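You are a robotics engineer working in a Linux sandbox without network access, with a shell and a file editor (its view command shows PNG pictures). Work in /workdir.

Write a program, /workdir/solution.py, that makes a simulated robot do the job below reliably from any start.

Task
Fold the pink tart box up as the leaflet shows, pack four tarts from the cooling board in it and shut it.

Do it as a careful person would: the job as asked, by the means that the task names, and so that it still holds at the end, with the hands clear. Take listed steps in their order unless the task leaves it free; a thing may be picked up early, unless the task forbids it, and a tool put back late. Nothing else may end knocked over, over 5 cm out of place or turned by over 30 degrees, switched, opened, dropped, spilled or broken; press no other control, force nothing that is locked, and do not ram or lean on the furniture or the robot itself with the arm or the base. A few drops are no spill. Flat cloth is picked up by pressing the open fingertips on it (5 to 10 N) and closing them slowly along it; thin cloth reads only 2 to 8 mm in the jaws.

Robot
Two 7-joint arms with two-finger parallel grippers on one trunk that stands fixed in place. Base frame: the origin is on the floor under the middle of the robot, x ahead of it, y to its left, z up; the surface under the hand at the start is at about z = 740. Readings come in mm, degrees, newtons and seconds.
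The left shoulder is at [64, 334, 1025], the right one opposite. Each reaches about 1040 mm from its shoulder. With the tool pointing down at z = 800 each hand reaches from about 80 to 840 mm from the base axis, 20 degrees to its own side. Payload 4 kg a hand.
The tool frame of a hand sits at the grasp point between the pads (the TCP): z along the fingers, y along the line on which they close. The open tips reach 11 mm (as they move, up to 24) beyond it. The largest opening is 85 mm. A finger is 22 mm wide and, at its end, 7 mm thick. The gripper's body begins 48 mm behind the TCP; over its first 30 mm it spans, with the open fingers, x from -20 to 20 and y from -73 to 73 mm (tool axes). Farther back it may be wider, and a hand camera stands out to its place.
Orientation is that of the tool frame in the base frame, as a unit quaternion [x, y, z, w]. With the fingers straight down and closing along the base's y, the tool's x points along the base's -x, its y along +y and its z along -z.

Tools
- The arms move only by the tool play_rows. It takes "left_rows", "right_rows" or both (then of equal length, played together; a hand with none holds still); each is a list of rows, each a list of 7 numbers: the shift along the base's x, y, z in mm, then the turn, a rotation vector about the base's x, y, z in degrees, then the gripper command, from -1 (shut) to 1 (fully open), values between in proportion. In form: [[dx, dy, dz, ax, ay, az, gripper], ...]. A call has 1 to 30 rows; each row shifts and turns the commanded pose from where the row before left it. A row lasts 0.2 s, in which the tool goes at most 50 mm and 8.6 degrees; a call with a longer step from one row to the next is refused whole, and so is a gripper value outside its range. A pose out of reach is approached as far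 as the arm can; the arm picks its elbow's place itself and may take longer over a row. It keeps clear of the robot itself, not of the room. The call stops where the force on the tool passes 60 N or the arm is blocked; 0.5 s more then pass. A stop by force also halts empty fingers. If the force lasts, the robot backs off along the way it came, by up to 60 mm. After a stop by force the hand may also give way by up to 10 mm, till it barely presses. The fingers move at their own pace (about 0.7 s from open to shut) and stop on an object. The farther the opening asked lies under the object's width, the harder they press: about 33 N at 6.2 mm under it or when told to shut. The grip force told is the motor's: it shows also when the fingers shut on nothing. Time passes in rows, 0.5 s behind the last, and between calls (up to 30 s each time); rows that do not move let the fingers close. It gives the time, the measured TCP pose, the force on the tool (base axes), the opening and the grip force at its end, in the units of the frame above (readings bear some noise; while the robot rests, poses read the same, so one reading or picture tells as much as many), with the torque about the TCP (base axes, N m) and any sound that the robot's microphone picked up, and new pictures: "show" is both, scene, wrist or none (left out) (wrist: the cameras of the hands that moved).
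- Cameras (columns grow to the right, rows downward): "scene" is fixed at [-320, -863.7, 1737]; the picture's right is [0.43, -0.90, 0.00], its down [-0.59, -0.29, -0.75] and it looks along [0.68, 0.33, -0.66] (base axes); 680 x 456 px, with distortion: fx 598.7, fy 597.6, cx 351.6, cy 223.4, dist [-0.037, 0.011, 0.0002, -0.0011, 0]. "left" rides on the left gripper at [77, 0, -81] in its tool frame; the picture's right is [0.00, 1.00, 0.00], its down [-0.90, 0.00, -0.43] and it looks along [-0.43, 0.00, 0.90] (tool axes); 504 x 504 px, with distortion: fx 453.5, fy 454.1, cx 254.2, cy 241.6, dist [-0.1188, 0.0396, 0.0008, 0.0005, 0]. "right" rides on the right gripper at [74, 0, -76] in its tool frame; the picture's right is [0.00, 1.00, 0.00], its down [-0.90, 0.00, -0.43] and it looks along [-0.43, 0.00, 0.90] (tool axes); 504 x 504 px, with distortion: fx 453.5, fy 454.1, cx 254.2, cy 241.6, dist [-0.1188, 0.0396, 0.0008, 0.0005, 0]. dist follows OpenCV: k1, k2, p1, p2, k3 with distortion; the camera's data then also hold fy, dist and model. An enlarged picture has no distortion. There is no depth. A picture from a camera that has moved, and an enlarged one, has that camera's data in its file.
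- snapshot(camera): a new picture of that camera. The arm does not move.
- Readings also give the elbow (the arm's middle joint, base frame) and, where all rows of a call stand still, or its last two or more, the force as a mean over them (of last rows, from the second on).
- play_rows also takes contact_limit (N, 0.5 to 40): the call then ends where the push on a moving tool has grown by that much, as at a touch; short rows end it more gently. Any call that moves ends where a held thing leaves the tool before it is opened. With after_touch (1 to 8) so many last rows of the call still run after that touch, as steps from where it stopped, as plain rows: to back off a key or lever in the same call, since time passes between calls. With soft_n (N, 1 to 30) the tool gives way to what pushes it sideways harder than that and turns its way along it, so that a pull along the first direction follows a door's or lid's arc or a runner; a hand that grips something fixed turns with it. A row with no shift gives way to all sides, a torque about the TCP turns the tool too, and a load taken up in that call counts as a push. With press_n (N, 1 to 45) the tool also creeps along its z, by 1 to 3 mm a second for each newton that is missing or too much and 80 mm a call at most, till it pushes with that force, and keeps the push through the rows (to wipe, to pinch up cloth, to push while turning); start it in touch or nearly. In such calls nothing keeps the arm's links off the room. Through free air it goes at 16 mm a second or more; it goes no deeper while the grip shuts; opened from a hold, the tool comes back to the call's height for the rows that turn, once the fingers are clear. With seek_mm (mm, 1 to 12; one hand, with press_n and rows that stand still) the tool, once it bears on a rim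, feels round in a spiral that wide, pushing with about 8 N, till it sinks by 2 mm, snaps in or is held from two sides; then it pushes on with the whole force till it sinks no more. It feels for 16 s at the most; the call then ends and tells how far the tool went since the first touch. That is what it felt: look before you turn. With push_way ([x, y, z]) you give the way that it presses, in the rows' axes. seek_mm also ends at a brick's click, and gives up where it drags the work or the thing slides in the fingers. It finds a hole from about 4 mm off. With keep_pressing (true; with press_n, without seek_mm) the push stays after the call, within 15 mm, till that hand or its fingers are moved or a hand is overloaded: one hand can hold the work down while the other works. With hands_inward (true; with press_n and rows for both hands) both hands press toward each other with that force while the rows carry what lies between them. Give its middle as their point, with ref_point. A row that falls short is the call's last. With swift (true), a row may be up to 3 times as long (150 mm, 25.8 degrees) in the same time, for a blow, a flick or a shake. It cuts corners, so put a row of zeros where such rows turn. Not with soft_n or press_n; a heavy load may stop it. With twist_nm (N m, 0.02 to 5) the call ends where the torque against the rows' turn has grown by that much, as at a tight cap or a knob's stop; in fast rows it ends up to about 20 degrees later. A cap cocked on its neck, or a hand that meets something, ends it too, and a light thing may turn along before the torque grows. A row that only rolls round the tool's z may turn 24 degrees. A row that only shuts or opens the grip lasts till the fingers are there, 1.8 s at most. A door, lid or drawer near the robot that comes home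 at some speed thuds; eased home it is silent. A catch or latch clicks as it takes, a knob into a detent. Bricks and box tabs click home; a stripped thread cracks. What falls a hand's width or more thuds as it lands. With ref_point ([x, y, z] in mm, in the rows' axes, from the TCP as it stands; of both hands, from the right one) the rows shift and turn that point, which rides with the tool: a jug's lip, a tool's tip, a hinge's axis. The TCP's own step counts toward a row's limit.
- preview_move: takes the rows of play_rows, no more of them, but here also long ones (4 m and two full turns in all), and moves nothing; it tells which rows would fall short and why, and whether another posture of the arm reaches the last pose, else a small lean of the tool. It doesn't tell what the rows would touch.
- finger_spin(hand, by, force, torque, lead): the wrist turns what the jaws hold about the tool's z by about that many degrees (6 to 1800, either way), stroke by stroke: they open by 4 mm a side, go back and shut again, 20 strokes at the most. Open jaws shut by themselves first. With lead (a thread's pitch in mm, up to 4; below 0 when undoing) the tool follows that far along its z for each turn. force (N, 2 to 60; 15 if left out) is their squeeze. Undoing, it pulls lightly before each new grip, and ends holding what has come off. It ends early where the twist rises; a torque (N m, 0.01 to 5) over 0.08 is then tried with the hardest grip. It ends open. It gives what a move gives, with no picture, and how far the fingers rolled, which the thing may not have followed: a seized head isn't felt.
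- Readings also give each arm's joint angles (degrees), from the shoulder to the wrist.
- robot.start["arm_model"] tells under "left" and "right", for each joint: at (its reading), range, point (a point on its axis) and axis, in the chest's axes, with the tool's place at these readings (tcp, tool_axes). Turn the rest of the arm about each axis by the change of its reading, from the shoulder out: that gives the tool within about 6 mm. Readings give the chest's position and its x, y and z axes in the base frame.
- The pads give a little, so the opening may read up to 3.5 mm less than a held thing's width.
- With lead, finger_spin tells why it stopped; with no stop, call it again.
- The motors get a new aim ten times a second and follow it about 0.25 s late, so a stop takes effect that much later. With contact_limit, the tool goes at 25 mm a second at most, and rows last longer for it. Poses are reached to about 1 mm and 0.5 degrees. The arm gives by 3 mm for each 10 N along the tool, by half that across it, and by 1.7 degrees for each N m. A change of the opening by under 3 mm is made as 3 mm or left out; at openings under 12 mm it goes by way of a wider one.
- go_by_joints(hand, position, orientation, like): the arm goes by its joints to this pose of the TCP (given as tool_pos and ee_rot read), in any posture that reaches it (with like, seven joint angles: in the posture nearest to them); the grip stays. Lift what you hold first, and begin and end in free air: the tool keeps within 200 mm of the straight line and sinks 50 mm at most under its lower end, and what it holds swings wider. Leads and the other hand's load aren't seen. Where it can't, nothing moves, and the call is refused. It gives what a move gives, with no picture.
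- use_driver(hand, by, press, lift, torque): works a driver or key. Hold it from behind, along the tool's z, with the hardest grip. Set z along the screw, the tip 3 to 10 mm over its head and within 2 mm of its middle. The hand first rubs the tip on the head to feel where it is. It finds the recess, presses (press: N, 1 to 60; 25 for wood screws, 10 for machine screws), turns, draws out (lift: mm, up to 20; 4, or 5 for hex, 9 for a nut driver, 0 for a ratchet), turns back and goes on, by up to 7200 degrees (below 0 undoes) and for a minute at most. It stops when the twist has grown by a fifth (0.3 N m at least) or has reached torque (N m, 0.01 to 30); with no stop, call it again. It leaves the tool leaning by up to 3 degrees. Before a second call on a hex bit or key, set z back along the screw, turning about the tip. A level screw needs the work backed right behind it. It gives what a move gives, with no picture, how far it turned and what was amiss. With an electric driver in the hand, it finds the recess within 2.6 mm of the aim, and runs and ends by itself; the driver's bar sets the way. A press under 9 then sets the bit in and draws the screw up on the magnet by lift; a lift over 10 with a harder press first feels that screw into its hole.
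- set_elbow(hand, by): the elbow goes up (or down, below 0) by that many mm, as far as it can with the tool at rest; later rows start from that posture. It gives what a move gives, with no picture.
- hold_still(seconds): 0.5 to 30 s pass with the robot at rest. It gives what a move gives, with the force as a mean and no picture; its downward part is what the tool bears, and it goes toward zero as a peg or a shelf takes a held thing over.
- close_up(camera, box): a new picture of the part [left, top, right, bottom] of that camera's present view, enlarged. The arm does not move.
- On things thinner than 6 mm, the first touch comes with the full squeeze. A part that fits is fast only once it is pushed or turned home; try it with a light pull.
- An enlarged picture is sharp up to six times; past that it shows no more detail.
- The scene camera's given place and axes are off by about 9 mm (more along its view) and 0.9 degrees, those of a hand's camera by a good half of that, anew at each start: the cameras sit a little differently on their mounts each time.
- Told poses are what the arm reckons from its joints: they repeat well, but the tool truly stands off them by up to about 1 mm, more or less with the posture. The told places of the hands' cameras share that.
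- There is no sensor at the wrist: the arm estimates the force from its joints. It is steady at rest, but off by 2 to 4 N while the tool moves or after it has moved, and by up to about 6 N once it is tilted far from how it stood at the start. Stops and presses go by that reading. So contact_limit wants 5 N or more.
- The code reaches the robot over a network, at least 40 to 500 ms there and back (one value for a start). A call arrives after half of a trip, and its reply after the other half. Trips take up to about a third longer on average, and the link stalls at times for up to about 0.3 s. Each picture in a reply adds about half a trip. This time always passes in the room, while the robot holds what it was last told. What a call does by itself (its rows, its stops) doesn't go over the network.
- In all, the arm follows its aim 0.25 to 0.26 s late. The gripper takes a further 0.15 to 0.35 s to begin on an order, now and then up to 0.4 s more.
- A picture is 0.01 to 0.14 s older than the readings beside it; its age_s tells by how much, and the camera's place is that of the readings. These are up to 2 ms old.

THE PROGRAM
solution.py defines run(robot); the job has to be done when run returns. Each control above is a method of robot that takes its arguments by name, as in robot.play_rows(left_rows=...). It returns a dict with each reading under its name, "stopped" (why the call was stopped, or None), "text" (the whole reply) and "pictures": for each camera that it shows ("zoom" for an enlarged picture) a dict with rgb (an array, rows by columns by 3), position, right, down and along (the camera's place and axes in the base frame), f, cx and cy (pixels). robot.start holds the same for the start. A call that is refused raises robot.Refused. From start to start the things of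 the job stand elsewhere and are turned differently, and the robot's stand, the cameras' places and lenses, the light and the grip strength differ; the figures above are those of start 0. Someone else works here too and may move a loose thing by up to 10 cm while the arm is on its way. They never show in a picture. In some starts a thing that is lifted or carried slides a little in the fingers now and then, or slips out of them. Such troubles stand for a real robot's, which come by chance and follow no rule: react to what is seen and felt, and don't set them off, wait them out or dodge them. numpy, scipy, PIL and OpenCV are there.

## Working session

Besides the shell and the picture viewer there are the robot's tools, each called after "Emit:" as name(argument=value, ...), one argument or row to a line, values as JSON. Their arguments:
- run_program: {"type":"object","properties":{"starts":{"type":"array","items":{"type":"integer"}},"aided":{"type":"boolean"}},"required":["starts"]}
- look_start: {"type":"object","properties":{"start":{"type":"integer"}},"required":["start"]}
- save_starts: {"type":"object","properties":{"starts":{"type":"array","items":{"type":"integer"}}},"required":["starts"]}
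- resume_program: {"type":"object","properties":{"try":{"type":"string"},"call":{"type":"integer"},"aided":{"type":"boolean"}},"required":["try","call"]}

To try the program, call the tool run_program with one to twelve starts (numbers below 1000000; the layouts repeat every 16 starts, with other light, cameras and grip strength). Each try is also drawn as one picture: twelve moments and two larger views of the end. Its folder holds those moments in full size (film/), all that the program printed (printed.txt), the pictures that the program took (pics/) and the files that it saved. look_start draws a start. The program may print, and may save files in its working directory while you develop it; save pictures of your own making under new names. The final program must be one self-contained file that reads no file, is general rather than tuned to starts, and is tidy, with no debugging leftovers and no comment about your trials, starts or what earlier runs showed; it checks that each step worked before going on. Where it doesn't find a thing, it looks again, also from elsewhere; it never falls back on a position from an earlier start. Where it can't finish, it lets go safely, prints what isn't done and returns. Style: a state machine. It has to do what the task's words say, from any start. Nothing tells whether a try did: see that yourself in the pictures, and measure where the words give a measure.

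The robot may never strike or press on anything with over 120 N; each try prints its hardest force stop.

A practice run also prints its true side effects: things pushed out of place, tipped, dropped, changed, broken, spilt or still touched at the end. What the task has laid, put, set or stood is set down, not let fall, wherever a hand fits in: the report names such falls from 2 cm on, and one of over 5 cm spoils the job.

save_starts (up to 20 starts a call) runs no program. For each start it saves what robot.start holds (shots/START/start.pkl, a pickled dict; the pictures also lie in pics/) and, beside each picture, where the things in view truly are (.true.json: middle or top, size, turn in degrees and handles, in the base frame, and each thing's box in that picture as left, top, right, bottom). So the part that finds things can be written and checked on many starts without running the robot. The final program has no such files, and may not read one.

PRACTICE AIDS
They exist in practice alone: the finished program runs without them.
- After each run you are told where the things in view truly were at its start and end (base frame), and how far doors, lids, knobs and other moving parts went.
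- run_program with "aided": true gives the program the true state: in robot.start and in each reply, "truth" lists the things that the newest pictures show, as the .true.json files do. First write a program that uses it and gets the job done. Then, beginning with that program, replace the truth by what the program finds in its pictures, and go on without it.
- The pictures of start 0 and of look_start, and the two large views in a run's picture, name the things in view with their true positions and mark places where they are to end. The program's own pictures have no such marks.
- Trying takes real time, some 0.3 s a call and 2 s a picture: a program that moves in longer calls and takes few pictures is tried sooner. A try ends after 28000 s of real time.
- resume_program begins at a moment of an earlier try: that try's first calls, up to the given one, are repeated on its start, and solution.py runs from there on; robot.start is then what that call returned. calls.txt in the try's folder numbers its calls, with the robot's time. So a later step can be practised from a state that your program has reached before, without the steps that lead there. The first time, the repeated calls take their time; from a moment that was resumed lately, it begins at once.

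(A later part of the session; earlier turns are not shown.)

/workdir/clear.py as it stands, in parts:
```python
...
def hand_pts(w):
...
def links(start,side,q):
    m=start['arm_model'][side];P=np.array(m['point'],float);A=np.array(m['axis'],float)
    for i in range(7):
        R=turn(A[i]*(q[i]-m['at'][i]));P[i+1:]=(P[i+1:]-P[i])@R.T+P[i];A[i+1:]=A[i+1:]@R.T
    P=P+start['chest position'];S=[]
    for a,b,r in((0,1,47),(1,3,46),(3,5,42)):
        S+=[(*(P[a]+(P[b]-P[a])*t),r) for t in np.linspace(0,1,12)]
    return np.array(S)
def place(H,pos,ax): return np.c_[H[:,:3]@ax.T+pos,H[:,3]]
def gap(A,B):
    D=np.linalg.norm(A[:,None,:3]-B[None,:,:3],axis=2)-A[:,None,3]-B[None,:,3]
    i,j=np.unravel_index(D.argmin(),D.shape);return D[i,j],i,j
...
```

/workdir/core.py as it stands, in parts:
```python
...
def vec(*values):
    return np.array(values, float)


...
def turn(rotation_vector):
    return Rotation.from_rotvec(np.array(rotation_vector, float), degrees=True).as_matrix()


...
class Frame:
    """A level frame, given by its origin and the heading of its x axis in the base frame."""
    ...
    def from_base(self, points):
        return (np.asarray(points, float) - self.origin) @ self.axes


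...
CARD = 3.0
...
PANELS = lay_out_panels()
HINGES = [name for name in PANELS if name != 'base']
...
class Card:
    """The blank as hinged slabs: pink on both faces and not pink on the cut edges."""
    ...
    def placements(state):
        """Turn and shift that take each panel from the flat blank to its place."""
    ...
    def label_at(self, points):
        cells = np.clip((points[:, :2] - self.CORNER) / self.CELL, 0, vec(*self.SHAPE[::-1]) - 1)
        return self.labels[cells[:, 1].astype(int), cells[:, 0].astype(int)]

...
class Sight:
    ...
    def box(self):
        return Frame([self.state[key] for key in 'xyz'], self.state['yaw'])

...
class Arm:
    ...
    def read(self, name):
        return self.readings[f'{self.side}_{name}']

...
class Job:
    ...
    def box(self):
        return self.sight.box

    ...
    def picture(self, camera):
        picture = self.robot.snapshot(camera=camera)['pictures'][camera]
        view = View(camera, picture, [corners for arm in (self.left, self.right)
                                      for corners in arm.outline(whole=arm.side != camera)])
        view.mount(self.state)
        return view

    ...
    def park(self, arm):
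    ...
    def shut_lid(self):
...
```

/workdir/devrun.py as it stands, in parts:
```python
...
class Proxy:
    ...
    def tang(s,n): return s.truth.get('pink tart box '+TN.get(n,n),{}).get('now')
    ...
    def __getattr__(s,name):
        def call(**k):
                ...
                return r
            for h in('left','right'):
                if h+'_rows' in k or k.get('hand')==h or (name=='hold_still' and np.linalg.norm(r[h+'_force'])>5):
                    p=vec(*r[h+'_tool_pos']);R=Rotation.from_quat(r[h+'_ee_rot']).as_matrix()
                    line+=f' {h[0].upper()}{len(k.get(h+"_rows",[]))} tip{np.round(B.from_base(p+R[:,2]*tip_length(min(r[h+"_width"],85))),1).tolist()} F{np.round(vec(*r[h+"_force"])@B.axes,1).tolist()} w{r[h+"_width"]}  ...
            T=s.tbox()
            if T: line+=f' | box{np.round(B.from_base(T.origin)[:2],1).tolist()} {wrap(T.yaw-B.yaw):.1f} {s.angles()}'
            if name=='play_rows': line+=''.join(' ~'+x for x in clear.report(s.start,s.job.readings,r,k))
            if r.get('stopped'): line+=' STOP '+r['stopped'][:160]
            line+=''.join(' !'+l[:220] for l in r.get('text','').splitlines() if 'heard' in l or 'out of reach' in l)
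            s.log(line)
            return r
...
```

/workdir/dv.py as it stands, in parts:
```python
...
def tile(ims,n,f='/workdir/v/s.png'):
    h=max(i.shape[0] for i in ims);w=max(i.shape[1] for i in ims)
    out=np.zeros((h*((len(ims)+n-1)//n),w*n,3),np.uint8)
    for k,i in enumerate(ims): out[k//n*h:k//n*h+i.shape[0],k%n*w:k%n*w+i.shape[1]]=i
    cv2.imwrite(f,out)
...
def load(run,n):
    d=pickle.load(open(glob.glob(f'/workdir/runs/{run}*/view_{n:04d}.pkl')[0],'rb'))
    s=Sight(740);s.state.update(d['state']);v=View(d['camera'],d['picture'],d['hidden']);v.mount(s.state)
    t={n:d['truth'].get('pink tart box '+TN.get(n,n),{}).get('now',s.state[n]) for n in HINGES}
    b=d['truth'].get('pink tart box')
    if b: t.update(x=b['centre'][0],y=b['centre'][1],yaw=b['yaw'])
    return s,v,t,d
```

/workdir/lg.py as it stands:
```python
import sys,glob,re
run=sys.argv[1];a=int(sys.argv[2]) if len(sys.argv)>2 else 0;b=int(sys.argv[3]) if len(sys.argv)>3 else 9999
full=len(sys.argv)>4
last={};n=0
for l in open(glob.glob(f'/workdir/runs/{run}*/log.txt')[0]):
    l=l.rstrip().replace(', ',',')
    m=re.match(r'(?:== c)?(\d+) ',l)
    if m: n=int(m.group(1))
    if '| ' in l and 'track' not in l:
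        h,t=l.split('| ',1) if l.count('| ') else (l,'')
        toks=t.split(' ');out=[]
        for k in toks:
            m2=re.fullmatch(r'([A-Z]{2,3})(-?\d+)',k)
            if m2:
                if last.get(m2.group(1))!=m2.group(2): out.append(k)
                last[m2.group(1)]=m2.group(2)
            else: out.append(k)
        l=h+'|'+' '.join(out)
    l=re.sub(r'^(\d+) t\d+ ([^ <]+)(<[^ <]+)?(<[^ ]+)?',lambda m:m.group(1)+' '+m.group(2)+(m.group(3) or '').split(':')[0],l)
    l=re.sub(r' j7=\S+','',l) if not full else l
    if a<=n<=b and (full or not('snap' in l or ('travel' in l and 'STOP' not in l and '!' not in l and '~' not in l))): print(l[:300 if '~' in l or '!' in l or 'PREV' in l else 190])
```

```bash
cd /workdir && python lg.py 056_start7 130 175 full | cut -c1-330 | head -60
```

```text
130 swing_ear:1294<fold R19 tip[46.8,51.9,12.5] F[-3.1,3.2,-1.9] w0.0 j7=9/36/15/121/-2/31/-115,el625 |box[-1.7,-0.0] 0.6 RS84 RBE158
131 wait:648<swing_ear L0 tip[1.6,-53.2,9.1] F[1.4,-1.8,33.3] w0.0 j7=27/75/-52/68/63/23/-5,el400 |box[-1.7,-0.0] 0.6 RBE157
132 swing_ear:1296<fold R9 tip[53.4,118.7,166.5] F[-0.1,0.6,-3.7] w0.0 j7=7/11/20/119/6/55/-112,el697 |box[-1.7,-0.0] 0.6 RBE92
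133 travel:754<look R11 tip[-66.1,20.7,213.2] F[-1.6,1.0,-1.1] w85.1 j7=-12/23/2/93/-0/64/-30,el672 |box[-2.4,-0.8] 0.6
134 look:1060<working_on snap right |box[-2.4,-0.8] 0.6
   track True 0.95 0.5s err[-1.1,-0.3,0.5] 0.1  | est RBE92
== c134 t252 fold_front_ears err[-1.1,-0.3,0.5] 0.1  edge 43,43 |
135 travel:754<park R5 tip[-39.6,150.1,258.6] F[-0.8,0.8,-3.1] w85.1 j7=-24/11/6/101/-1/68/-14,el698 |box[-1.1,-0.3] 0.1
136 rise:798<look L4 tip[12.4,-55.0,78.2] F[-1.9,-1.3,0.4] w0.0 j7=26/70/-58/67/58/34/-2,el436 |box[3.9,-1.0] 1.1
137 lift_elbow:789<travel L0 tip[12.3,-54.6,78.1] F[-1.8,-1.2,1.1] w0.0 j7=41/58/-17/68/-15/24/46,el512 |box[3.9,-1.0] 1.1 !left hand out of reach,approached as far as the arm can: row 1
138 travel:754<look L6 tip[123.9,58.2,194.3] F[-0.3,-2.8,-0.5] w84.8 j7=97/42/33/90/8/14/-40,el597 |box[3.9,-1.0] 1.1
139 look:1060<hold snap left |box[3.9,-1.0] 1.1
   track True 0.97 0.1s err[-0.5,-0.0,0.5] 0.4  | est
141 lift_elbow:789<travel L0 tip[120.1,57.6,194.8] F[-0.6,-1.8,-1.4] w84.8 j7=81/39/7/89/56/22/-80,el612 |box[-0.5,-0.0] 0.4 !left hand out of reach,approached as far as the arm can: row 1
142 travel:754<approach L5 tip[-8.0,55.3,98.6] F[0.1,-1.9,-1.6] w0.0 j7=74/66/-2/43/39/51/-68,el458 |box[-0.5,-0.0] 0.4
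143 touches:714<press_down L2 tip[-8.4,55.3,13.1] F[-0.2,-1.5,-1.3] w0.0 j7=75/72/0/45/43/43/-75,el414 |box[-0.5,-0.0] 0.4
144 press_down:1177<hold L6 tip[-12.8,57.0,9.0] F[11.5,-5.7,27.2] w0.0 j7=75/73/2/44/43/42/-77,el408 |box[-4.7,1.4] -0.6 RBE91
145 press_down:1179<hold L3 tip[-13.3,57.6,9.9] F[0.3,-1.8,-0.1] w0.0 j7=76/73/2/45/43/42/-78,el410 |box[-4.7,1.4] -0.6 STOP stopped in row 3 (left hand): the arm was blocked; the commanded 
FAILURE fold_front_ears the left arm stopped: stopped in row 3 (left hand): the arm was blocked; the commanded pose is now the measured one
146 withdraw:1718<recover L4 tip[23.9,69.1,54.1] F[0.3,-3.2,-1.5] w0.0 j7=79/65/4/55/44/41/-81,el464 |box[-2.6,2.1] -0.6 RS85
147 rise:798<withdraw L4 tip[24.1,68.3,179.9] F[0.6,-1.3,-3.3] w0.0 j7=77/56/-1/49/39/53/-69,el517 |box[-2.6,2.1] -0.6 ~ARMS 35
148 travel:754<park L6 tip[173.8,-69.0,132.9] F[-0.6,-1.3,-0.6] w0.0 j7=84/35/26/110/65/-0/-88,el630 |box[-2.6,2.1] -0.6
== c148 t281 fold_front_ears err[-2.6,2.1,0.5] -0.6  edge 37,41 |
149 travel:754<look L5 tip[124.3,58.1,194.0] F[-0.1,-1.5,-1.8] w84.8 j7=81/39/6/89/57/23/-81,el613 |box[-2.6,2.1] -0.6
150 look:1060<hold snap left |box[-2.6,2.1] -0.6
   track True 0.95 0.1s err[-0.8,0.5,0.5] 0.2  | est
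152 travel:754<approach L5 tip[-8.9,54.8,100.3] F[0.7,-2.4,-0.6] w0.0 j7=74/66/-3/43/40/50/-68,el460 |box[-0.8,0.5] 0.2
153 touches:714<press_down L2 tip[-7.7,54.8,12.1] F[-1.2,-2.2,-1.6] w0.0 j7=75/72/1/45/42/43/-74,el415 |box[-0.8,0.5] 0.2
154 press_down:1177<hold L6 tip[-13.1,56.9,9.0] F[10.1,-7.1,27.8] w0.0 j7=75/73/2/45/42/41/-76,el409 |box[-5.1,2.0] 0.2 RBE90
155 press_down:1179<hold L3 tip[-13.2,57.0,10.1] F[1.5,-2.9,0.5] w0.0 j7=76/72/3/46/42/40/-77,el412 |box[-5.1,2.0] 0.2 STOP stopped in row 3 (left hand): the arm was blocked; the commanded p
FAILURE fold_front_ears the left arm stopped: stopped in row 3 (left hand): the arm was blocked; the commanded pose is now the measured one
156 withdraw:1718<recover L4 tip[23.9,68.1,54.9] F[-0.2,-2.5,-2.0] w0.0 j7=79/64/4/56/43/40/-80,el466 |box[-4.4,2.7] -0.8
157 rise:798<withdraw L4 tip[24.5,67.7,179.8] F[1.4,-2.5,-3.2] w0.0 j7=77/56/0/50/38/52/-69,el520 |box[-4.4,2.7] -0.8 ~ARMS 39
158 travel:754<park L6 tip[173.4,-69.2,131.9] F[-0.1,-1.8,-1.3] w0.0 j7=83/35/26/110/62/-1/-83,el629 |box[-4.4,2.7] -0.8
== c158 t297 fold_front_ears err[-4.4,2.7,0.5] -0.8  edge 41,41 |
159 travel:754<look L5 tip[124.3,57.9,195.0] F[-0.6,-2.3,-1.8] w85.1 j7=83/39/9/89/53/21/-78,el613 |box[-4.4,2.7] -0.8
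160 look:1060<hold snap left |box[-4.4,2.7] -0.8
   track True 0.95 0.1s err[-1.6,0.6,0.5] -0.5  | est
162 travel:754<approach L5 tip[-8.6,54.6,99.1] F[-1.5,-2.6,-1.9] w0.0 j7=75/66/0/42/37/49/-67,el457 |box[-1.6,0.6] -0.5
163 touches:714<press_down L2 tip[-7.6,55.6,13.1] F[-0.0,-2.6,-1.2] w0.0 j7=76/72/4/45/39/42/-73,el413 |box[-1.6,0.6] -0.5
164 press_down:1177<hold L6 tip[-13.4,58.3,9.0] F[10.2,-7.0,26.9] w0.0 j7=76/73/4/44/39/41/-73,el406 |box[-5.8,2.0] -0.5 RS86
165 press_down:1179<hold L3 tip[-13.1,58.1,10.0] F[-0.5,-2.8,-2.2] w0.0 j7=76/73/5/45/39/40/-74,el409 |box[-5.8,2.0] -0.5 STOP stopped in row 3 (left hand): the arm was blocked; the commande
FAILURE fold_front_ears the left arm stopped: stopped in row 3 (left hand): the arm was blocked; the commanded pose is now the measured one
166 withdraw:1718<recover L4 tip[23.0,69.7,54.8] F[-0.3,-2.3,-1.5] w0.0 j7=80/65/6/54/39/40/-78,el462 |box[-5.1,2.7] -0.5 RBE89
167 rise:798<withdraw L4 tip[22.9,69.8,180.9] F[0.4,-2.7,-2.0] w0.0 j7=78/57/2/48/35/52/-66,el515 |box[-5.1,2.7] -0.5 ~ARMS 38
168 travel:754<park L6 tip[174.0,-69.9,131.7] F[-0.6,-2.3,-0.1] w0.0 j7=82/35/25/110/57/-1/-78,el629 |box[-5.1,2.7] -0.5
== c168 t314 fold_front_ears err[-5.1,2.7,0.5] -0.5  edge 44,43 |
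169 travel:754<look L5 tip[124.3,58.5,194.2] F[0.1,-1.8,-1.7] w85.1 j7=84/39/11/89/49/20/-74,el611 |box[-5.1,2.7] -0.5
170 look:1060<hold snap left |box[-5.1,2.7] -0.5
   track True 0.94 0.2s err[-1.2,0.6,0.5] -0.1  | est
172 travel:754<approach L5 tip[-8.6,54.9,99.3] F[0.8,-2.8,-2.2] w0.0 j7=75/66/1/42/36/49/-65,el454 |box[-1.2,0.6] -0.1
173 touches:714<press_down L2 tip[-7.5,55.4,13.3] F[-1.0,-1.9,-1.6] w0.0 j7=76/73/4/43/37/42/-71,el410 |box[-1.2,0.6] -0.1
174 press_down:1177<hold L6 tip[-12.5,57.3,9.1] F[11.8,-6.5,28.2] w0.0 j7=76/74/5/43/37/41/-72,el403 |box[-5.4,1.9] -0.1 RBE88
175 press_down:1179<hold L3 tip[-13.2,57.1,10.0] F[0.9,-1.8,0.3] w0.0 j7=77/73/7/45/38/39/-74,el407 |box[-6.8,1.9] -0.1 STOP stopped in row 3 (left hand): the arm was blocked; the commanded 
FAILURE fold_front_ears the left arm stopped: stopped in row 3 (left hand): the arm was blocked; the commanded pose is now the measured one
```

```bash
cd /workdir && cat clear.py; sed -n 1,80p dry.py; grep -n "^14[2-6] " runs/056_start7/calls.txt | cut -c1-400; grep "^145 " runs/056_start7/log.txt | cut -c150-500; ls runs/056_start7 | head -30; ls runs/056_start7/film
```

```text
# dev only: rough clearance between the arms
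from core import *
def hand_pts(w):
    S=[];h=w/2;tip=tip_length(min(w,85))
    for back in np.arange(4,90,6):
        outer=np.interp(back,(0,37,51,88),(8+h,13+h,30+h*.8,62+h*.26))
        for y in np.arange(outer-7,max(h,0)-1 if back<60 else -1,-9):
            for s in(-1,1):
                for x in((-5,5) if back<45 else(-12,12)): S.append((x,s*y,tip-back,7))
    for z in np.arange(-85,-310,-25): S.append((0,0,z,40 if z>-160 else 44))
    S+=[(75,0,-78,18),(55,0,-90,14),(60,0,-175,22),(-48,10,-85,13),(-48,-10,-85,13),(-48,10,-115,13),(-48,-10,-115,13)]
    return np.array(S,float)
def links(start,side,q):
    m=start['arm_model'][side];P=np.array(m['point'],float);A=np.array(m['axis'],float)
    for i in range(7):
        R=turn(A[i]*(q[i]-m['at'][i]));P[i+1:]=(P[i+1:]-P[i])@R.T+P[i];A[i+1:]=A[i+1:]@R.T
    P=P+start['chest position'];S=[]
    for a,b,r in((0,1,47),(1,3,46),(3,5,42)):
        S+=[(*(P[a]+(P[b]-P[a])*t),r) for t in np.linspace(0,1,12)]
    return np.array(S)
def place(H,pos,ax): return np.c_[H[:,:3]@ax.T+pos,H[:,3]]
def gap(A,B):
    D=np.linalg.norm(A[:,None,:3]-B[None,:,:3],axis=2)-A[:,None,3]-B[None,:,3]
    i,j=np.unravel_index(D.argmin(),D.shape);return D[i,j],i,j
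def report(start,before,after,k):
    out=[];Q=lambda r,h:(vec(*r[h+'_tool_pos']),Rotation.from_quat(r[h+'_ee_rot']).as_matrix())
    H={h:hand_pts(after[h+'_width']) for h in('left','right')}
    for h,o in(('left','right'),('right','left')):
        if h+'_rows' not in k: continue
        other=place(H[o],*Q(after,o));pos,ax=Q(before,h);best=(999,)
        for n,row in enumerate(k[h+'_rows']):
            pos=pos+row[:3];ax=turn(row[3:6])@ax
            g,i,j=gap(place(H[h],pos,ax),other)
            if g<best[0]: best=(g,n,H[h][i,:3].round().astype(int).tolist(),H[o][j,:3].round().astype(int).tolist())
        if best[0]<14: out.append('HANDS %.0f row%d %s %s'%best)
        La={s:links(start,s,after[s+'_joint angles']) for s in H};Ha={s:place(H[s],*Q(after,s)) for s in H}
        g=min(gap(La[h],La[o])[0],gap(La[h],Ha[o])[0],gap(Ha[h],La[o])[0])
        if g<50: out.append('ARMS %.0f'%g)
    return out
# offline dry run: strain and hand clearance for a range of shoulder places
from dv import *
import core,clear,collections
D=pickle.load(open('shots/0/start.pkl','rb'))
class Fake:
    class Refused(Exception): pass
    def __init__(s): s.start={k:v for k,v in D.items() if k!='pictures'};s.r={k:v for k,v in s.start.items()};s.rep=collections.defaultdict(lambda:[999,0,999,999,0]);s.job=None
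    def out(s): return {**s.r,'text':'heard: click, click','stopped':None}
    def play_rows(s,**k):
        fr=sys._getframe(1);names=[]
        while fr:
            if fr.f_code.co_filename.endswith('core.py') and fr.f_code.co_name not in('move','step','run','fold','approach'):
                names.append(fr.f_code.co_name+(':'+fr.f_locals['name'] if isinstance(fr.f_locals.get('name'),str) else ''))
            fr=fr.f_back
        key='/'.join(names[::-1][:2])
        for h,o in(('left','right'),('right','left')):
            if h+'_rows' not in k: continue
            arm=getattr(s.job,h)
            Q=lambda h:(vec(*s.r[h+'_tool_pos']),Rotation.from_quat(s.r[h+'_ee_rot']).as_matrix())
            other=clear.place(clear.hand_pts(s.r[o+'_width']),*Q(o));pos,ax=Q(h);R=s.rep[key+' '+h[0]]
            for row in k[h+'_rows']:
                pos=pos+row[:3];ax=turn(row[3:6])@ax;w=(row[6]+1)*42.6
                wr=pos-ax[:,2]*WRIST;d=np.linalg.norm(wr-arm.shoulder)
                R[0]=min(R[0],d);R[1]=max(R[1],d);R[2]=min(R[2],clear.gap(clear.place(clear.hand_pts(w),pos,ax),other)[0]);R[3]=min(R[3],np.linalg.norm((wr-arm.other_shoulder)[:2]))
            if w<3 and names[0]=='shut_lid' and h=='left': w=9
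            s.r[h+'_tool_pos']=pos.tolist();s.r[h+'_ee_rot']=Rotation.from_matrix(ax).as_quat().tolist();s.r[h+'_width']=w
            s.job.readings.update(s.r);q=min(arm.postures(),key=lambda a:np.abs(a[[4,6]]).max());s.r[h+'_joint angles']=q.tolist();R[4]=max(R[4],abs(q[5]))
        return s.out()
    def hold_still(s,**k): return s.out()
    set_elbow=go_by_joints=hold_still
    def preview_move(s,**k): return {'text':''}
class Dry(Job):
    def picture(s,c): return None
    def touch_table(s,f,pose): s.right.move(f,[pose]);return 0
    def edge_at(s,y): return 40
def one(yaw,d,sft):
    f=Fake();j=Dry(f);f.job=j;B=Frame((0,0,740),yaw);o=j.left.shoulder-B.axes@vec(d,sft,0)
    j.state.update(x=o[0],y=o[1],yaw=yaw);j.sight.track=lambda v:True;j.table=1
    j.stand_aside();j.park(j.right);j.park(j.left);f.rep.clear()
    inner=Arm.move
    st='fold_right_side'
    while st!='check_box':
        if st=='fold_left_side': j.state.update({n:-30 for n in HINGES if 'ear' in n})
        if st in('fold_left_side','fold_lid'):
            lb=j.lift_by_edge
            j.lift_by_edge=lambda r,n,a,p:(Job.lift_by_edge(j,r,n,a,p),Job.lift_by_edge(j,r,n,20,p))
        st=j.step(st)
    j.park(j.left);j.shut_lid();j.park(j.right);j.look(j.left,0)
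    return f.rep
if __name__=='__main__':
    np.set_printoptions(precision=0)
    for name,cases in(('diag',[(135,727,-120),(135,727,-200),(135,844,-120),(135,844,-200)]),('square',[(180,481,-300)])):
        reps=[one(*c) for c in cases];print(name)
        for k in reps[0]:
            A=np.array([r[k] for r in reps if k in r]);v=[A[:,0].min(),A[:,1].max(),A[:,2].min(),A[:,3].min(),A[:,4].max()]
            if v[0]<262 or v[1]>712 or v[2]<22 or v[3]<140 or v[4]>108: print('  ',k,'span %.0f..%.0f hands %.0f column %.0f j6 %.0f'%tuple(v))
142:142 268.1 s play_rows
143:143 272.1 s play_rows
144:144 273.9 s play_rows
145:145 275.7 s play_rows
146:146 277.1 s play_rows
4] -0.6 LS87 LBE92 LFE-36 RS84 RBE91 RFE-27 STOP stopped in row 3 (left hand): the arm was blocked; the commanded pose is now the measured one
calls.txt
film
film.png
log.txt
pics
printed.txt
scan_0026.pkl
scan_0034.pkl
scan_0042.pkl
scan_0050.pkl
scan_0065.pkl
scan_0072.pkl
scan_0086.pkl
scan_0091.pkl
scan_0098.pkl
scan_0116.pkl
scan_0125.pkl
scan_0134.pkl
scan_0139.pkl
scan_0150.pkl
scan_0160.pkl
scan_0170.pkl
solution.py
state_0000.pkl
state_0002.pkl
state_0023.pkl
state_0050.pkl
state_0063.pkl
state_0086.pkl
state_0116.pkl
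00_0s.png
01_20s.png
02_46s.png
03_66s.png
04_85s.png
05_109s.png
06_132s.png
07_170s.png
08_200s.png
09_237s.png
10_292s.png
11_331s.png
```

```bash
cd /workdir && python lg.py 056_start2 395 520 | cut -c1-200 | grep -v "^[0-9]* \(park\|rise\)" | head -120
```

```text
397 lift_elbow:789<travel L0 tip[178.9,-71.6,134.7] F[-0.1,0.8,-3.5] w58.3 |box[1.2,-0.1] 0.0 !left hand out of reach,approached as far as the arm can: row 1
401 lift_elbow:789<travel L0 tip[-230.6,-315.2,125.2] F[-1.6,0.3,-0.7] w70.4 |box[1.2,-0.1] 0.0 !left hand out of reach,approached as far as the arm can: row 1
404 pick_tart:1602 L2 tip[-226.3,-260.5,49.8] F[-0.6,0.1,-0.6] w70.4 |box[1.2,-0.1] 0.0
405 touches:714<pick_tart L1 tip[-226.3,-260.8,19.5] F[-0.2,0.5,-1.9] w70.4 |box[1.2,-0.1] 0.0
406 pick_tart:1606 L3 tip[-226.4,-260.3,14.7] F[0.2,0.4,0.0] w47.1 |box[1.2,-0.1] 0.0
407 carry:1377<pick_tart L4 tip[-226.0,-260.1,38.3] F[-1.2,1.1,-1.8] w47.1 |box[1.2,-0.1] 0.0
== c408 t727 place_tart err[1.2,-0.1,0.5] 0.0 FL71/66 edge 35,39 |
409 carry:1377<place_tart L11 tip[-118.7,-99.1,38.8] F[-0.9,-0.5,-0.5] w47.1 |box[1.2,-0.1] 0.0
411 carry:1377<place_tart L10 tip[-33.0,29.4,57.1] F[0.4,1.6,0.0] w47.1 |box[1.2,-0.1] 0.0 ~HANDS 8 row8 [0,0,-260] [-12,-66,-77] ~ARMS 23
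413 carry:1377<place_tart L3 tip[-33.3,28.7,32.8] F[-0.3,1.5,-0.9] w47.1 |box[1.2,-0.1] 0.0 ~HANDS 8 row0 [0,0,-285] [-12,-66,-77] ~ARMS 13
414 carry:1377<place_tart L5 tip[-33.8,28.9,8.3] F[-0.6,2.4,-1.3] w47.1 |box[1.2,-0.1] 0.0 ~HANDS 10 row0 [0,0,-285] [-12,-66,-77] ~ARMS 11
415 place_tart:1629 L3 tip[-33.6,28.9,10.2] F[-0.5,2.3,-1.0] w57.7 |box[1.2,-0.1] 0.0 ~ARMS 11
== c416 t739 check_box err[1.2,-0.1,0.5] 0.0 FL71/66 edge 35,39 |
418 lift_elbow:789<travel L0 tip[-36.6,27.9,119.8] F[-5.5,-2.2,-5.3] w57.7 |box[1.2,-0.1] 0.0 !left hand out of reach,approached as far as the arm can: row 1
419 travel:754<park L9 tip[181.2,-70.6,133.5] F[-2.7,2.3,-0.8] w57.7 |box[1.2,-0.1] 0.0 ~HANDS 13 row0 [60,0,-175] [-12,-62,-59]
   track True 0.92 0.2s err[1.3,-0.3,0.5] 0.0 FL71/66 | est
== c421 t746 find_tart err[1.3,-0.3,0.5] 0.0 FL71/66 edge 35,39 |
== c423 t749 pick_tart err[1.3,-0.3,0.5] 0.0 FL71/66 edge 35,39 |
426 lift_elbow:789<travel L0 tip[181.2,-70.8,133.5] F[-0.2,0.3,-1.5] w57.7 |box[1.3,-0.3] 0.0 !left hand out of reach,approached as far as the arm can: row 1
430 lift_elbow:789<travel L0 tip[-292.8,-314.4,123.0] F[-1.5,1.5,-2.7] w70.7 |box[1.3,-0.3] 0.0 !left hand out of reach,approached as far as the arm can: row 1
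433 pick_tart:1602 L2 tip[-311.5,-257.4,49.6] F[-4.0,-0.8,-1.2] w70.7 |box[1.3,-0.3] 0.0
434 touches:714<pick_tart L1 tip[-311.5,-256.9,19.9] F[-1.3,1.8,-0.4] w70.7 |box[1.3,-0.3] 0.0
435 pick_tart:1606 L3 tip[-313.1,-256.8,14.8] F[-1.4,1.8,-0.5] w46.8 |box[1.3,-0.3] 0.0
436 carry:1377<pick_tart L4 tip[-313.1,-256.5,39.8] F[-0.1,2.0,-0.9] w46.8 |box[1.3,-0.3] 0.0
FAILURE pick_tart the tart is not in the fingers
438 withdraw:1718<recover L4 tip[-295.0,-257.8,97.2] F[-0.8,1.8,-0.4] w46.8 |box[1.3,-0.3] 0.0
440 lift_elbow:789<travel L0 tip[-294.9,-257.7,179.0] F[-0.8,1.6,-1.5] w46.8 |box[1.3,-0.3] 0.0 !left hand out of reach,approached as far as the arm can: row 1
== c441 t777 check_box err[1.3,-0.3,0.5] 0.0 FL71/66 edge 35,39 |
   track True 0.93 0.2s err[0.8,-0.3,0.5] 0.0 FL71/66 | est
== c443 t779 find_tart err[0.8,-0.3,0.5] 0.0 FL71/66 edge 35,39 |
== c445 t782 pick_tart err[0.8,-0.3,0.5] 0.0 FL71/66 edge 35,39 |
451 lift_elbow:789<travel L0 tip[-269.2,-317.4,124.4] F[0.2,0.7,-1.9] w70.7 |box[0.8,-0.3] 0.0 !left hand out of reach,approached as far as the arm can: row 1
454 pick_tart:1602 L2 tip[-280.8,-260.9,50.1] F[-0.8,1.4,0.1] w70.7 |box[0.8,-0.3] 0.0
455 touches:714<pick_tart L1 tip[-280.8,-261.4,19.2] F[-1.9,0.7,-0.4] w70.4 |box[0.8,-0.3] 0.0
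456 pick_tart:1606 L3 tip[-282.1,-261.4,15.1] F[-1.8,0.6,0.4] w47.7 |box[0.8,-0.3] 0.0
457 carry:1377<pick_tart L4 tip[-282.1,-261.1,39.6] F[-0.2,2.6,-2.0] w47.7 |box[0.8,-0.3] 0.0
== c458 t798 place_tart err[0.8,-0.3,0.5] 0.0 FL71/66 edge 35,39 |
459 carry:1377<place_tart L13 tip[-119.3,-113.9,39.4] F[-0.9,1.3,-1.3] w47.7 |box[0.8,-0.3] 0.0
461 carry:1377<place_tart L8 tip[-32.5,-36.5,57.6] F[-0.8,2.2,-1.3] w47.7 |box[0.8,-0.3] 0.0 ~ARMS 44
463 carry:1377<place_tart L3 tip[-33.0,-35.8,33.2] F[-1.2,2.7,-0.2] w47.7 |box[0.8,-0.3] 0.0 ~ARMS 37
464 carry:1377<place_tart L5 tip[-33.2,-36.0,9.5] F[-0.4,0.3,-1.6] w47.7 |box[0.8,-0.3] 0.0 ~ARMS 36
465 place_tart:1629 L3 tip[-33.0,-35.6,11.5] F[-0.4,0.3,-1.2] w58.0 |box[0.8,-0.3] 0.0 ~ARMS 37
== c466 t810 check_box err[0.8,-0.3,0.5] 0.0 FL71/66 edge 35,39 |
   track True 0.91 0.2s err[1.2,-0.2,0.5] -0.0 FL71/66 | est
== c469 t813 find_tart err[1.2,-0.2,0.5] -0.0 FL71/66 edge 35,39 |
== c471 t816 pick_tart err[1.2,-0.2,0.5] -0.0 FL71/66 edge 35,39 |
477 lift_elbow:789<travel L0 tip[-66.3,-322.5,124.8] F[-0.5,1.7,-1.6] w70.1 |box[1.2,-0.2] -0.0 !left hand out of reach,approached as far as the arm can: row 1
480 pick_tart:1602 L2 tip[-60.1,-265.8,49.8] F[-1.5,1.7,-1.1] w70.1 |box[1.2,-0.2] -0.0
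481 touches:714<pick_tart L1 tip[-60.7,-265.5,19.6] F[-1.4,1.4,-1.3] w70.1 |box[1.2,-0.2] -0.0
482 pick_tart:1606 L3 tip[-60.6,-265.5,15.4] F[-1.4,0.9,0.2] w48.0 |box[1.2,-0.2] -0.0
483 carry:1377<pick_tart L4 tip[-60.2,-265.8,38.9] F[-1.1,1.4,-1.3] w47.7 |box[1.2,-0.2] -0.0
== c484 t833 place_tart err[1.2,-0.2,0.5] -0.0 FL71/66 edge 35,39 |
485 carry:1377<place_tart L9 tip[-13.4,-119.8,38.4] F[-1.1,1.3,-2.5] w47.7 |box[1.2,-0.2] -0.0
487 carry:1377<place_tart L10 tip[33.0,31.1,56.7] F[-0.6,2.4,-0.9] w47.7 |box[1.2,-0.2] -0.0 ~ARMS 44
489 carry:1377<place_tart L3 tip[32.9,31.5,32.8] F[-1.1,1.9,-1.1] w47.7 |box[1.2,-0.2] -0.0 ~ARMS 35
490 carry:1377<place_tart L5 tip[33.0,31.2,9.0] F[-1.0,2.6,-1.7] w47.7 |box[1.2,-0.2] -0.0 ~ARMS 34
491 place_tart:1629 L3 tip[33.0,31.3,11.1] F[-1.1,2.6,-1.4] w58.0 |box[1.2,-0.2] -0.0 ~ARMS 34
== c492 t844 check_box err[1.2,-0.2,0.5] -0.0 FL71/66 edge 35,39 |
   track True 0.91 0.3s err[1.2,-0.4,0.5] 0.0 FL71/66 | est
== c495 t848 shut_lid err[1.2,-0.4,0.5] 0.0 FL71/66 edge 35,39 |
499 shut_lid:1641 L4 tip[36.6,-77.9,36.8] F[-0.7,-0.6,-2.2] w9.6 |box[0.3,0.6] 0.0 FW90 IW99
501 shut_lid:1653 R3 tip[-34.0,295.0,2.3] F[-0.9,2.9,1.1] w0.0 |box[1.3,1.6] 0.0
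502 shut_lid:1654 R15 tip[-34.6,119.0,173.8] F[0.3,4.5,-0.1] w0.0 |box[1.3,1.6] 0.0
503 shut_lid:1655 R16 tip[-34.5,4.5,115.4] F[0.1,3.9,0.3] w0.0 |box[1.3,1.6] 0.0 LID49
504 shut_lid:1656 L5 tip[78.3,-78.1,66.6] F[-1.7,-0.6,-2.0] w24.5 |box[1.3,0.6] 0.0 FW89 IW98 LID48 LBE93
505 shut_lid:1657 R3 tip[-34.8,-7.1,93.3] F[1.5,4.7,1.3] w0.0 |box[1.3,0.6] 0.0 LID62
507 shut_lid:1662 L2 tip[32.1,-54.7,122.4] F[0.2,1.3,-2.2] w42.5 |box[28.9,37.1] 24.0 LID76 FL63 RW97
508 shut_lid:1663 L2 tip[26.9,-55.1,117.7] F[3.3,1.2,2.9] w42.5 |box[25.9,36.2] 24.0 LID81 FL62 RS92 RW109
509 shut_lid:1666 R5 tip[-34.6,134.2,124.6] F[0.6,3.4,-1.4] w0.0 |box[-40.9,-6.7] -19.0 BW50 LID41 LBE88 RBE89 RW95
511 shut_lid:1668 R2 tip[-3.6,113.5,35.1] F[2.6,5.4,16.9] w85.6 |box[-29.1,-19.9] -11.0 LID102 FL93
512 shut_lid:1669 R3 tip[-4.4,96.3,33.3] F[1.5,9.0,14.7] w85.2 |box[-17.3,-31.1] -4.0 LID106 FL89 LBE116 RBE121 RW96
513 shut_lid:1670 L7 tip[26.8,-36.4,96.2] F[0.1,0.2,-1.6] w42.5 |box[-17.3,-31.1] -4.0 LBE117 RW97
514 shut_lid:1671 L9 tip[26.0,-45.4,61.5] F[-1.0,0.3,-0.3] w42.5 |box[-17.3,-31.1] -4.0
515 shut_lid:1672 L7 tip[25.5,-45.7,72.6] F[-2.0,-3.9,4.9] w41.9 |box[-17.3,-32.1] -4.0 LID107 RBE117 RW98
516 shut_lid:1675 L4 tip[24.8,-45.6,70.3] F[-2.6,-4.0,13.9] w42.5 |box[-16.3,-32.1] -4.0 LBE120 RBE119 RW99
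517 shut_lid:1675 L4 tip[23.6,-45.5,68.5] F[0.8,-5.3,20.4] w42.8 |box[-16.3,-32.1] -4.0 LID108 FL88 LBE122 LW96 RBE118 RW100
518 wait:648<shut_lid L0 tip[23.4,-46.1,67.4] F[1.0,-6.7,20.3] w42.5 R0 tip[-4.3,94.3,33.0] F[-0.4,5.4,12.4] w85.2 |box[-15.3,-31.1] -3.0 FL87 LW98 RW102
520 shut_lid:1678 R5 tip[0.5,120.3,194.3] F[0.4,1.9,0.1] w84.9 |box[-14.3,-32.1] -2.0 LID63 FL66 LW96 RBE90 RW95
== c520 t897 stow_box err[-14.3,-32.1,0.5] -2.0 BW88/0 LID91/63 FL86/66 LBE94/119 edge 35,39 |
```

```bash
cd /workdir && cat runs/056_start2/printed.txt | head -40; python - <<'E'
from dv import *
ims=[]
for n in (429,432,437,444,450):
    try:
        s,v,t,d=load('056_start2',n)
    except Exception as e:
        print(n,'none');continue
    print(n,d['camera'],[np.round(s.box.from_base(x['centre']),0).tolist() for x in d['tarts']])
    ims.append(np.asarray(v.picture['rgb'])[...,::-1].copy())
tile(ims,3)
E
ls runs/056_start2/view_04*
```

```text
c197 roll_front: the finger could not get under the front wall
c437 pick_tart: the tart is not in the fingers
c525 stow_box: the lid is not shut
c535 shut_lid: the left arm stopped: out of reach
While letting go: the left arm stopped: out of reach
c551 shut_lid: the left arm stopped: out of reach
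While letting go: the left arm stopped: out of reach
c567 shut_lid: the left arm stopped: out of reach
While letting go: the left arm stopped: out of reach
c583 shut_lid: the left arm stopped: out of reach
While letting go: the left arm stopped: out of reach
Not done
end c590 t1035 real 598s err[13.4, 4.6, 0.5] 3.5 BW31/18 LID47/62 FL86/66 LBE94/169 RBE90/100 | FW89 WT80 IW99 BW18 LID62 FL66 LS89 LBE169 LFE90 LW96 RS92 RBE100 RFE90 RW95
429 none
432 left [[32.0, -33.0, 12.0], [-61.0, -266.0, 19.0], [-310.0, -258.0, 19.0]]
437 left [[32.0, -33.0, 12.0], [-61.0, -266.0, 19.0], [-280.0, -263.0, 19.0]]
444 none
450 none
runs/056_start2/view_0403.pkl
runs/056_start2/view_0408.pkl
runs/056_start2/view_0410.pkl
runs/056_start2/view_0412.pkl
runs/056_start2/view_0421.pkl
runs/056_start2/view_0423.pkl
runs/056_start2/view_0428.pkl
runs/056_start2/view_0432.pkl
runs/056_start2/view_0437.pkl
runs/056_start2/view_0443.pkl
runs/056_start2/view_0445.pkl
runs/056_start2/view_0449.pkl
runs/056_start2/view_0453.pkl
runs/056_start2/view_0458.pkl
runs/056_start2/view_0460.pkl
runs/056_start2/view_0462.pkl
runs/056_start2/view_0469.pkl
runs/056_start2/view_0471.pkl
runs/056_start2/view_0475.pkl
runs/056_start2/view_0479.pkl
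runs/056_start2/view_0484.pkl
runs/056_start2/view_0486.pkl
runs/056_start2/view_0488.pkl
runs/056_start2/view_0495.pkl
```

View /workdir/v/s.png

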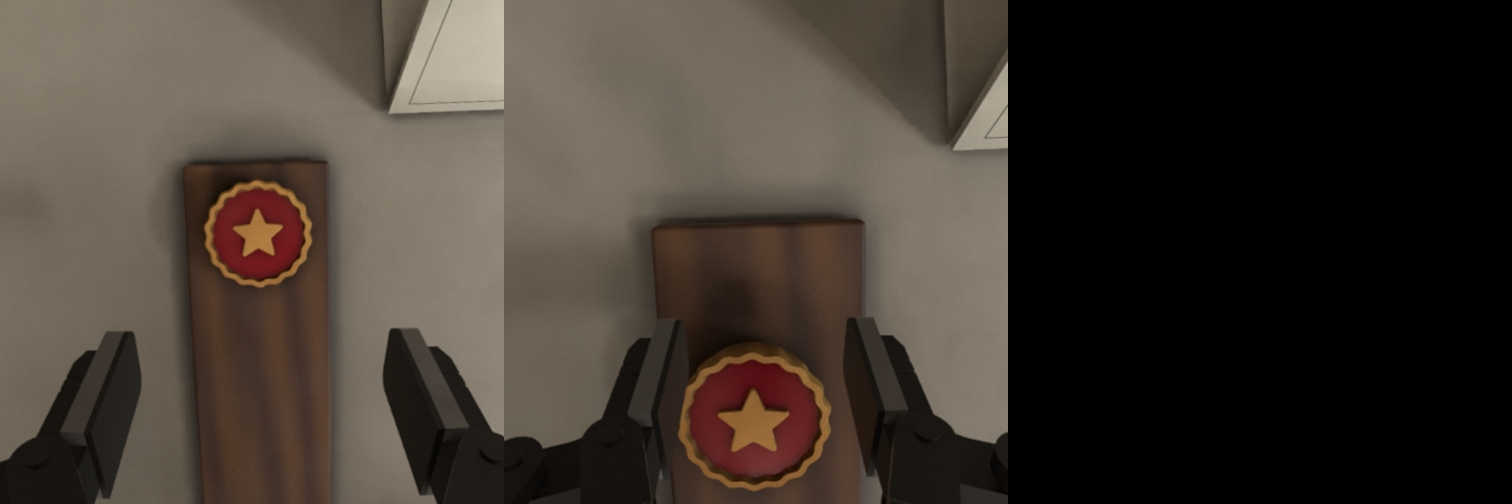

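```bash
cd /workdir && cat >> clear.py <<'E'
from scipy.spatial import cKDTree
_C=Card()
_g=np.array([(x,y,1.5) for x in np.arange(-122,123,4.) for y in np.arange(-178,315,4.)]);_l=_C.label_at(_g)
_P=np.vstack([_g[_l>0],_C.points*(1,1,0)+(0,0,1.5)]);_O=np.r_[_l[_l>0]-1,_C.owner].astype(int)
def card_gap(state,before,after,k):
    "least gap between the moving hand and the card model along the rows"
    ax,sh=Card.placements(state);T=cKDTree(np.einsum('nij,nj->ni',ax[_O],_P)+sh[_O]);best=(999,)
    for h in('left','right'):
        if h+'_rows' not in k: continue
        pos,R=vec(*before[h+'_tool_pos']),Rotation.from_quat(before[h+'_ee_rot']).as_matrix();Hs=[hand_pts(before[h+'_width']),hand_pts(after[h+'_width'])]
        for n,row in enumerate(k[h+'_rows']):
            for _ in range(4):
                pos=pos+np.array(row[:3])/4;R=turn(np.array(row[3:6])/4)@R
                for H in Hs:
                    Q=place(H,pos,R);d,i=T.query(Q[:,:3]);d=d-Q[:,3]-1.5;j=d.argmin()
                    if d[j]<best[0]: best=(d[j],n,list(PANELS)[_O[i[j]]],H[j,:3].round().astype(int).tolist())
    return best
E
python - <<'E'
import re
s=open('/workdir/devrun.py').read()
s=s.replace("""            if r.get('stopped'): line""","""            if name=='play_rows' and names[0].startswith('travel') and T:
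                g=clear.card_gap({**s.job.state,**{n:s.tang(n) for n in HINGES if s.tang(n) is not None and 0}},s.job.readings,r,k)
                if g[0]<14: line+=' ~CARD %.0f row%d %s %s'%g
            if r.get('stopped'): line""")
open('/workdir/devrun.py','w').write(s)
s=open('/workdir/dry.py').read()
s=s.replace("s.rep=collections.defaultdict(lambda:[999,0,999,999,0])","s.rep=collections.defaultdict(lambda:[999,0,999,999,0,999])")
s=s.replace("""            for row in k[h+'_rows']:
""","""            if names[0]=='travel':
                g=clear.card_gap(s.job.state,s.r,{h+'_width':(k[h+'_rows'][-1][6]+1)*42.6},k);R[5]=min(R[5],g[0])
                if g[0]<12 and VERB: print('   card',key,h,g)
            for row in k[h+'_rows']:
""")
s=s.replace("A[:,4].max()]","A[:,4].max(),A[:,5].min()]").replace("or v[4]>108:","or v[4]>108 or v[5]<14:").replace("j6 %.0f'","j6 %.0f card %.0f'").replace("class Fake:","VERB=len(sys.argv)>1\nclass Fake:")
s=s.replace("j.park(j.left);j.shut_lid()","j.state.update({'back wall':36,'lid':0});j.park(j.left);j.shut_lid()")
open('/workdir/dry.py','w').write(s)
E
python dry.py v 2>&1 | tail -50
python - <<'E'
from dv import *
import clear
d=pickle.load(open('runs/056_start7/state_0134.pkl','rb'));st=d['state'];B=Frame([st[k] for k in 'xyz'],st['yaw']);r=d['readings']
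for s in('left','right'): print(s,B.from_base(d['arms'][s]['shoulder']))
L=clear.links(r,'left',[76,73,2,45,43,42,-78]);print(B.from_base(L[[0,11,23,35],:3]))
R=clear.links(r,'right',[-24,11,6,101,-1,68,-14]);print(B.from_base(R[[0,11,23,35],:3]));print(clear.gap(L,R))
E
```

```text
   card shut_lid/travel left (np.float64(-7.49639592761489), 1, 'flap', [5, 14, 20])
   card shut_lid/travel left (np.float64(-7.49639592761489), 1, 'flap', [5, 14, 20])
   card shut_lid/travel left (np.float64(-7.496395927614853), 1, 'flap', [5, 14, 20])
   card shut_lid/travel left (np.float64(-7.4963959276148415), 1, 'flap', [5, 14, 20])
diag
   fold_back_ears/swing_ear:right back ear r span 280..585 hands 15 column 639 j6 57 card 119
   fold_front_ears/swing_ear:right front ear r span 395..616 hands 19 column 605 j6 71 card 122
   roll_front/tuck_inner_wall l span 414..701 hands 20 column 348 j6 66 card 33
   fold_back_wall/raise_wall:back wall l span 448..605 hands 93 column 136 j6 51 card 54
   fold_right_wing/lift_from_below:right wing l span 440..645 hands 20 column 164 j6 38 card 61
   raise_lid/raise_wall:back wall l span 448..605 hands 93 column 136 j6 51 card 54
   shut_lid/travel l span 368..631 hands 55 column 321 j6 35 card -7
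   card shut_lid/travel left (np.float64(-7.496395927614871), 1, 'flap', [5, 14, 20])
square
   fold_left_side/lift_by_edge:left side r span 606..715 hands 48 column 653 j6 89 card 162
   roll_front/raise_wall:front wall l span 261..362 hands 93 column 485 j6 52 card 63
   roll_front/working_on l span 261..408 hands 34 column 428 j6 50 card 55
   roll_front/tuck_inner_wall l span 262..403 hands 20 column 505 j6 57 card 33
   fold_right_wing/lift_from_below:right wing l span 502..532 hands 19 column 191 j6 53 card 67
   shut_lid/travel l span 275..373 hands 55 column 443 j6 56 card -7
   shut_lid l span 259..399 hands 33 column 458 j6 62 card 999
left [ 786.83 -220.74  285.25]
right [313.43 252.96 285.25]
[[ 786.19 -215.58  156.75]
 [ 783.44 -220.21  285.15]
 [ 438.15  -13.45  407.97]
 [ 199.44  128.09  260.17]]
[[318.81 250.42 156.75]
 [316.86 255.39 285.15]
 [241.26 226.3  698.02]
 [-39.   145.79 580.43]]
(np.float64(80.45821205870692), np.int64(34), np.int64(10))
```

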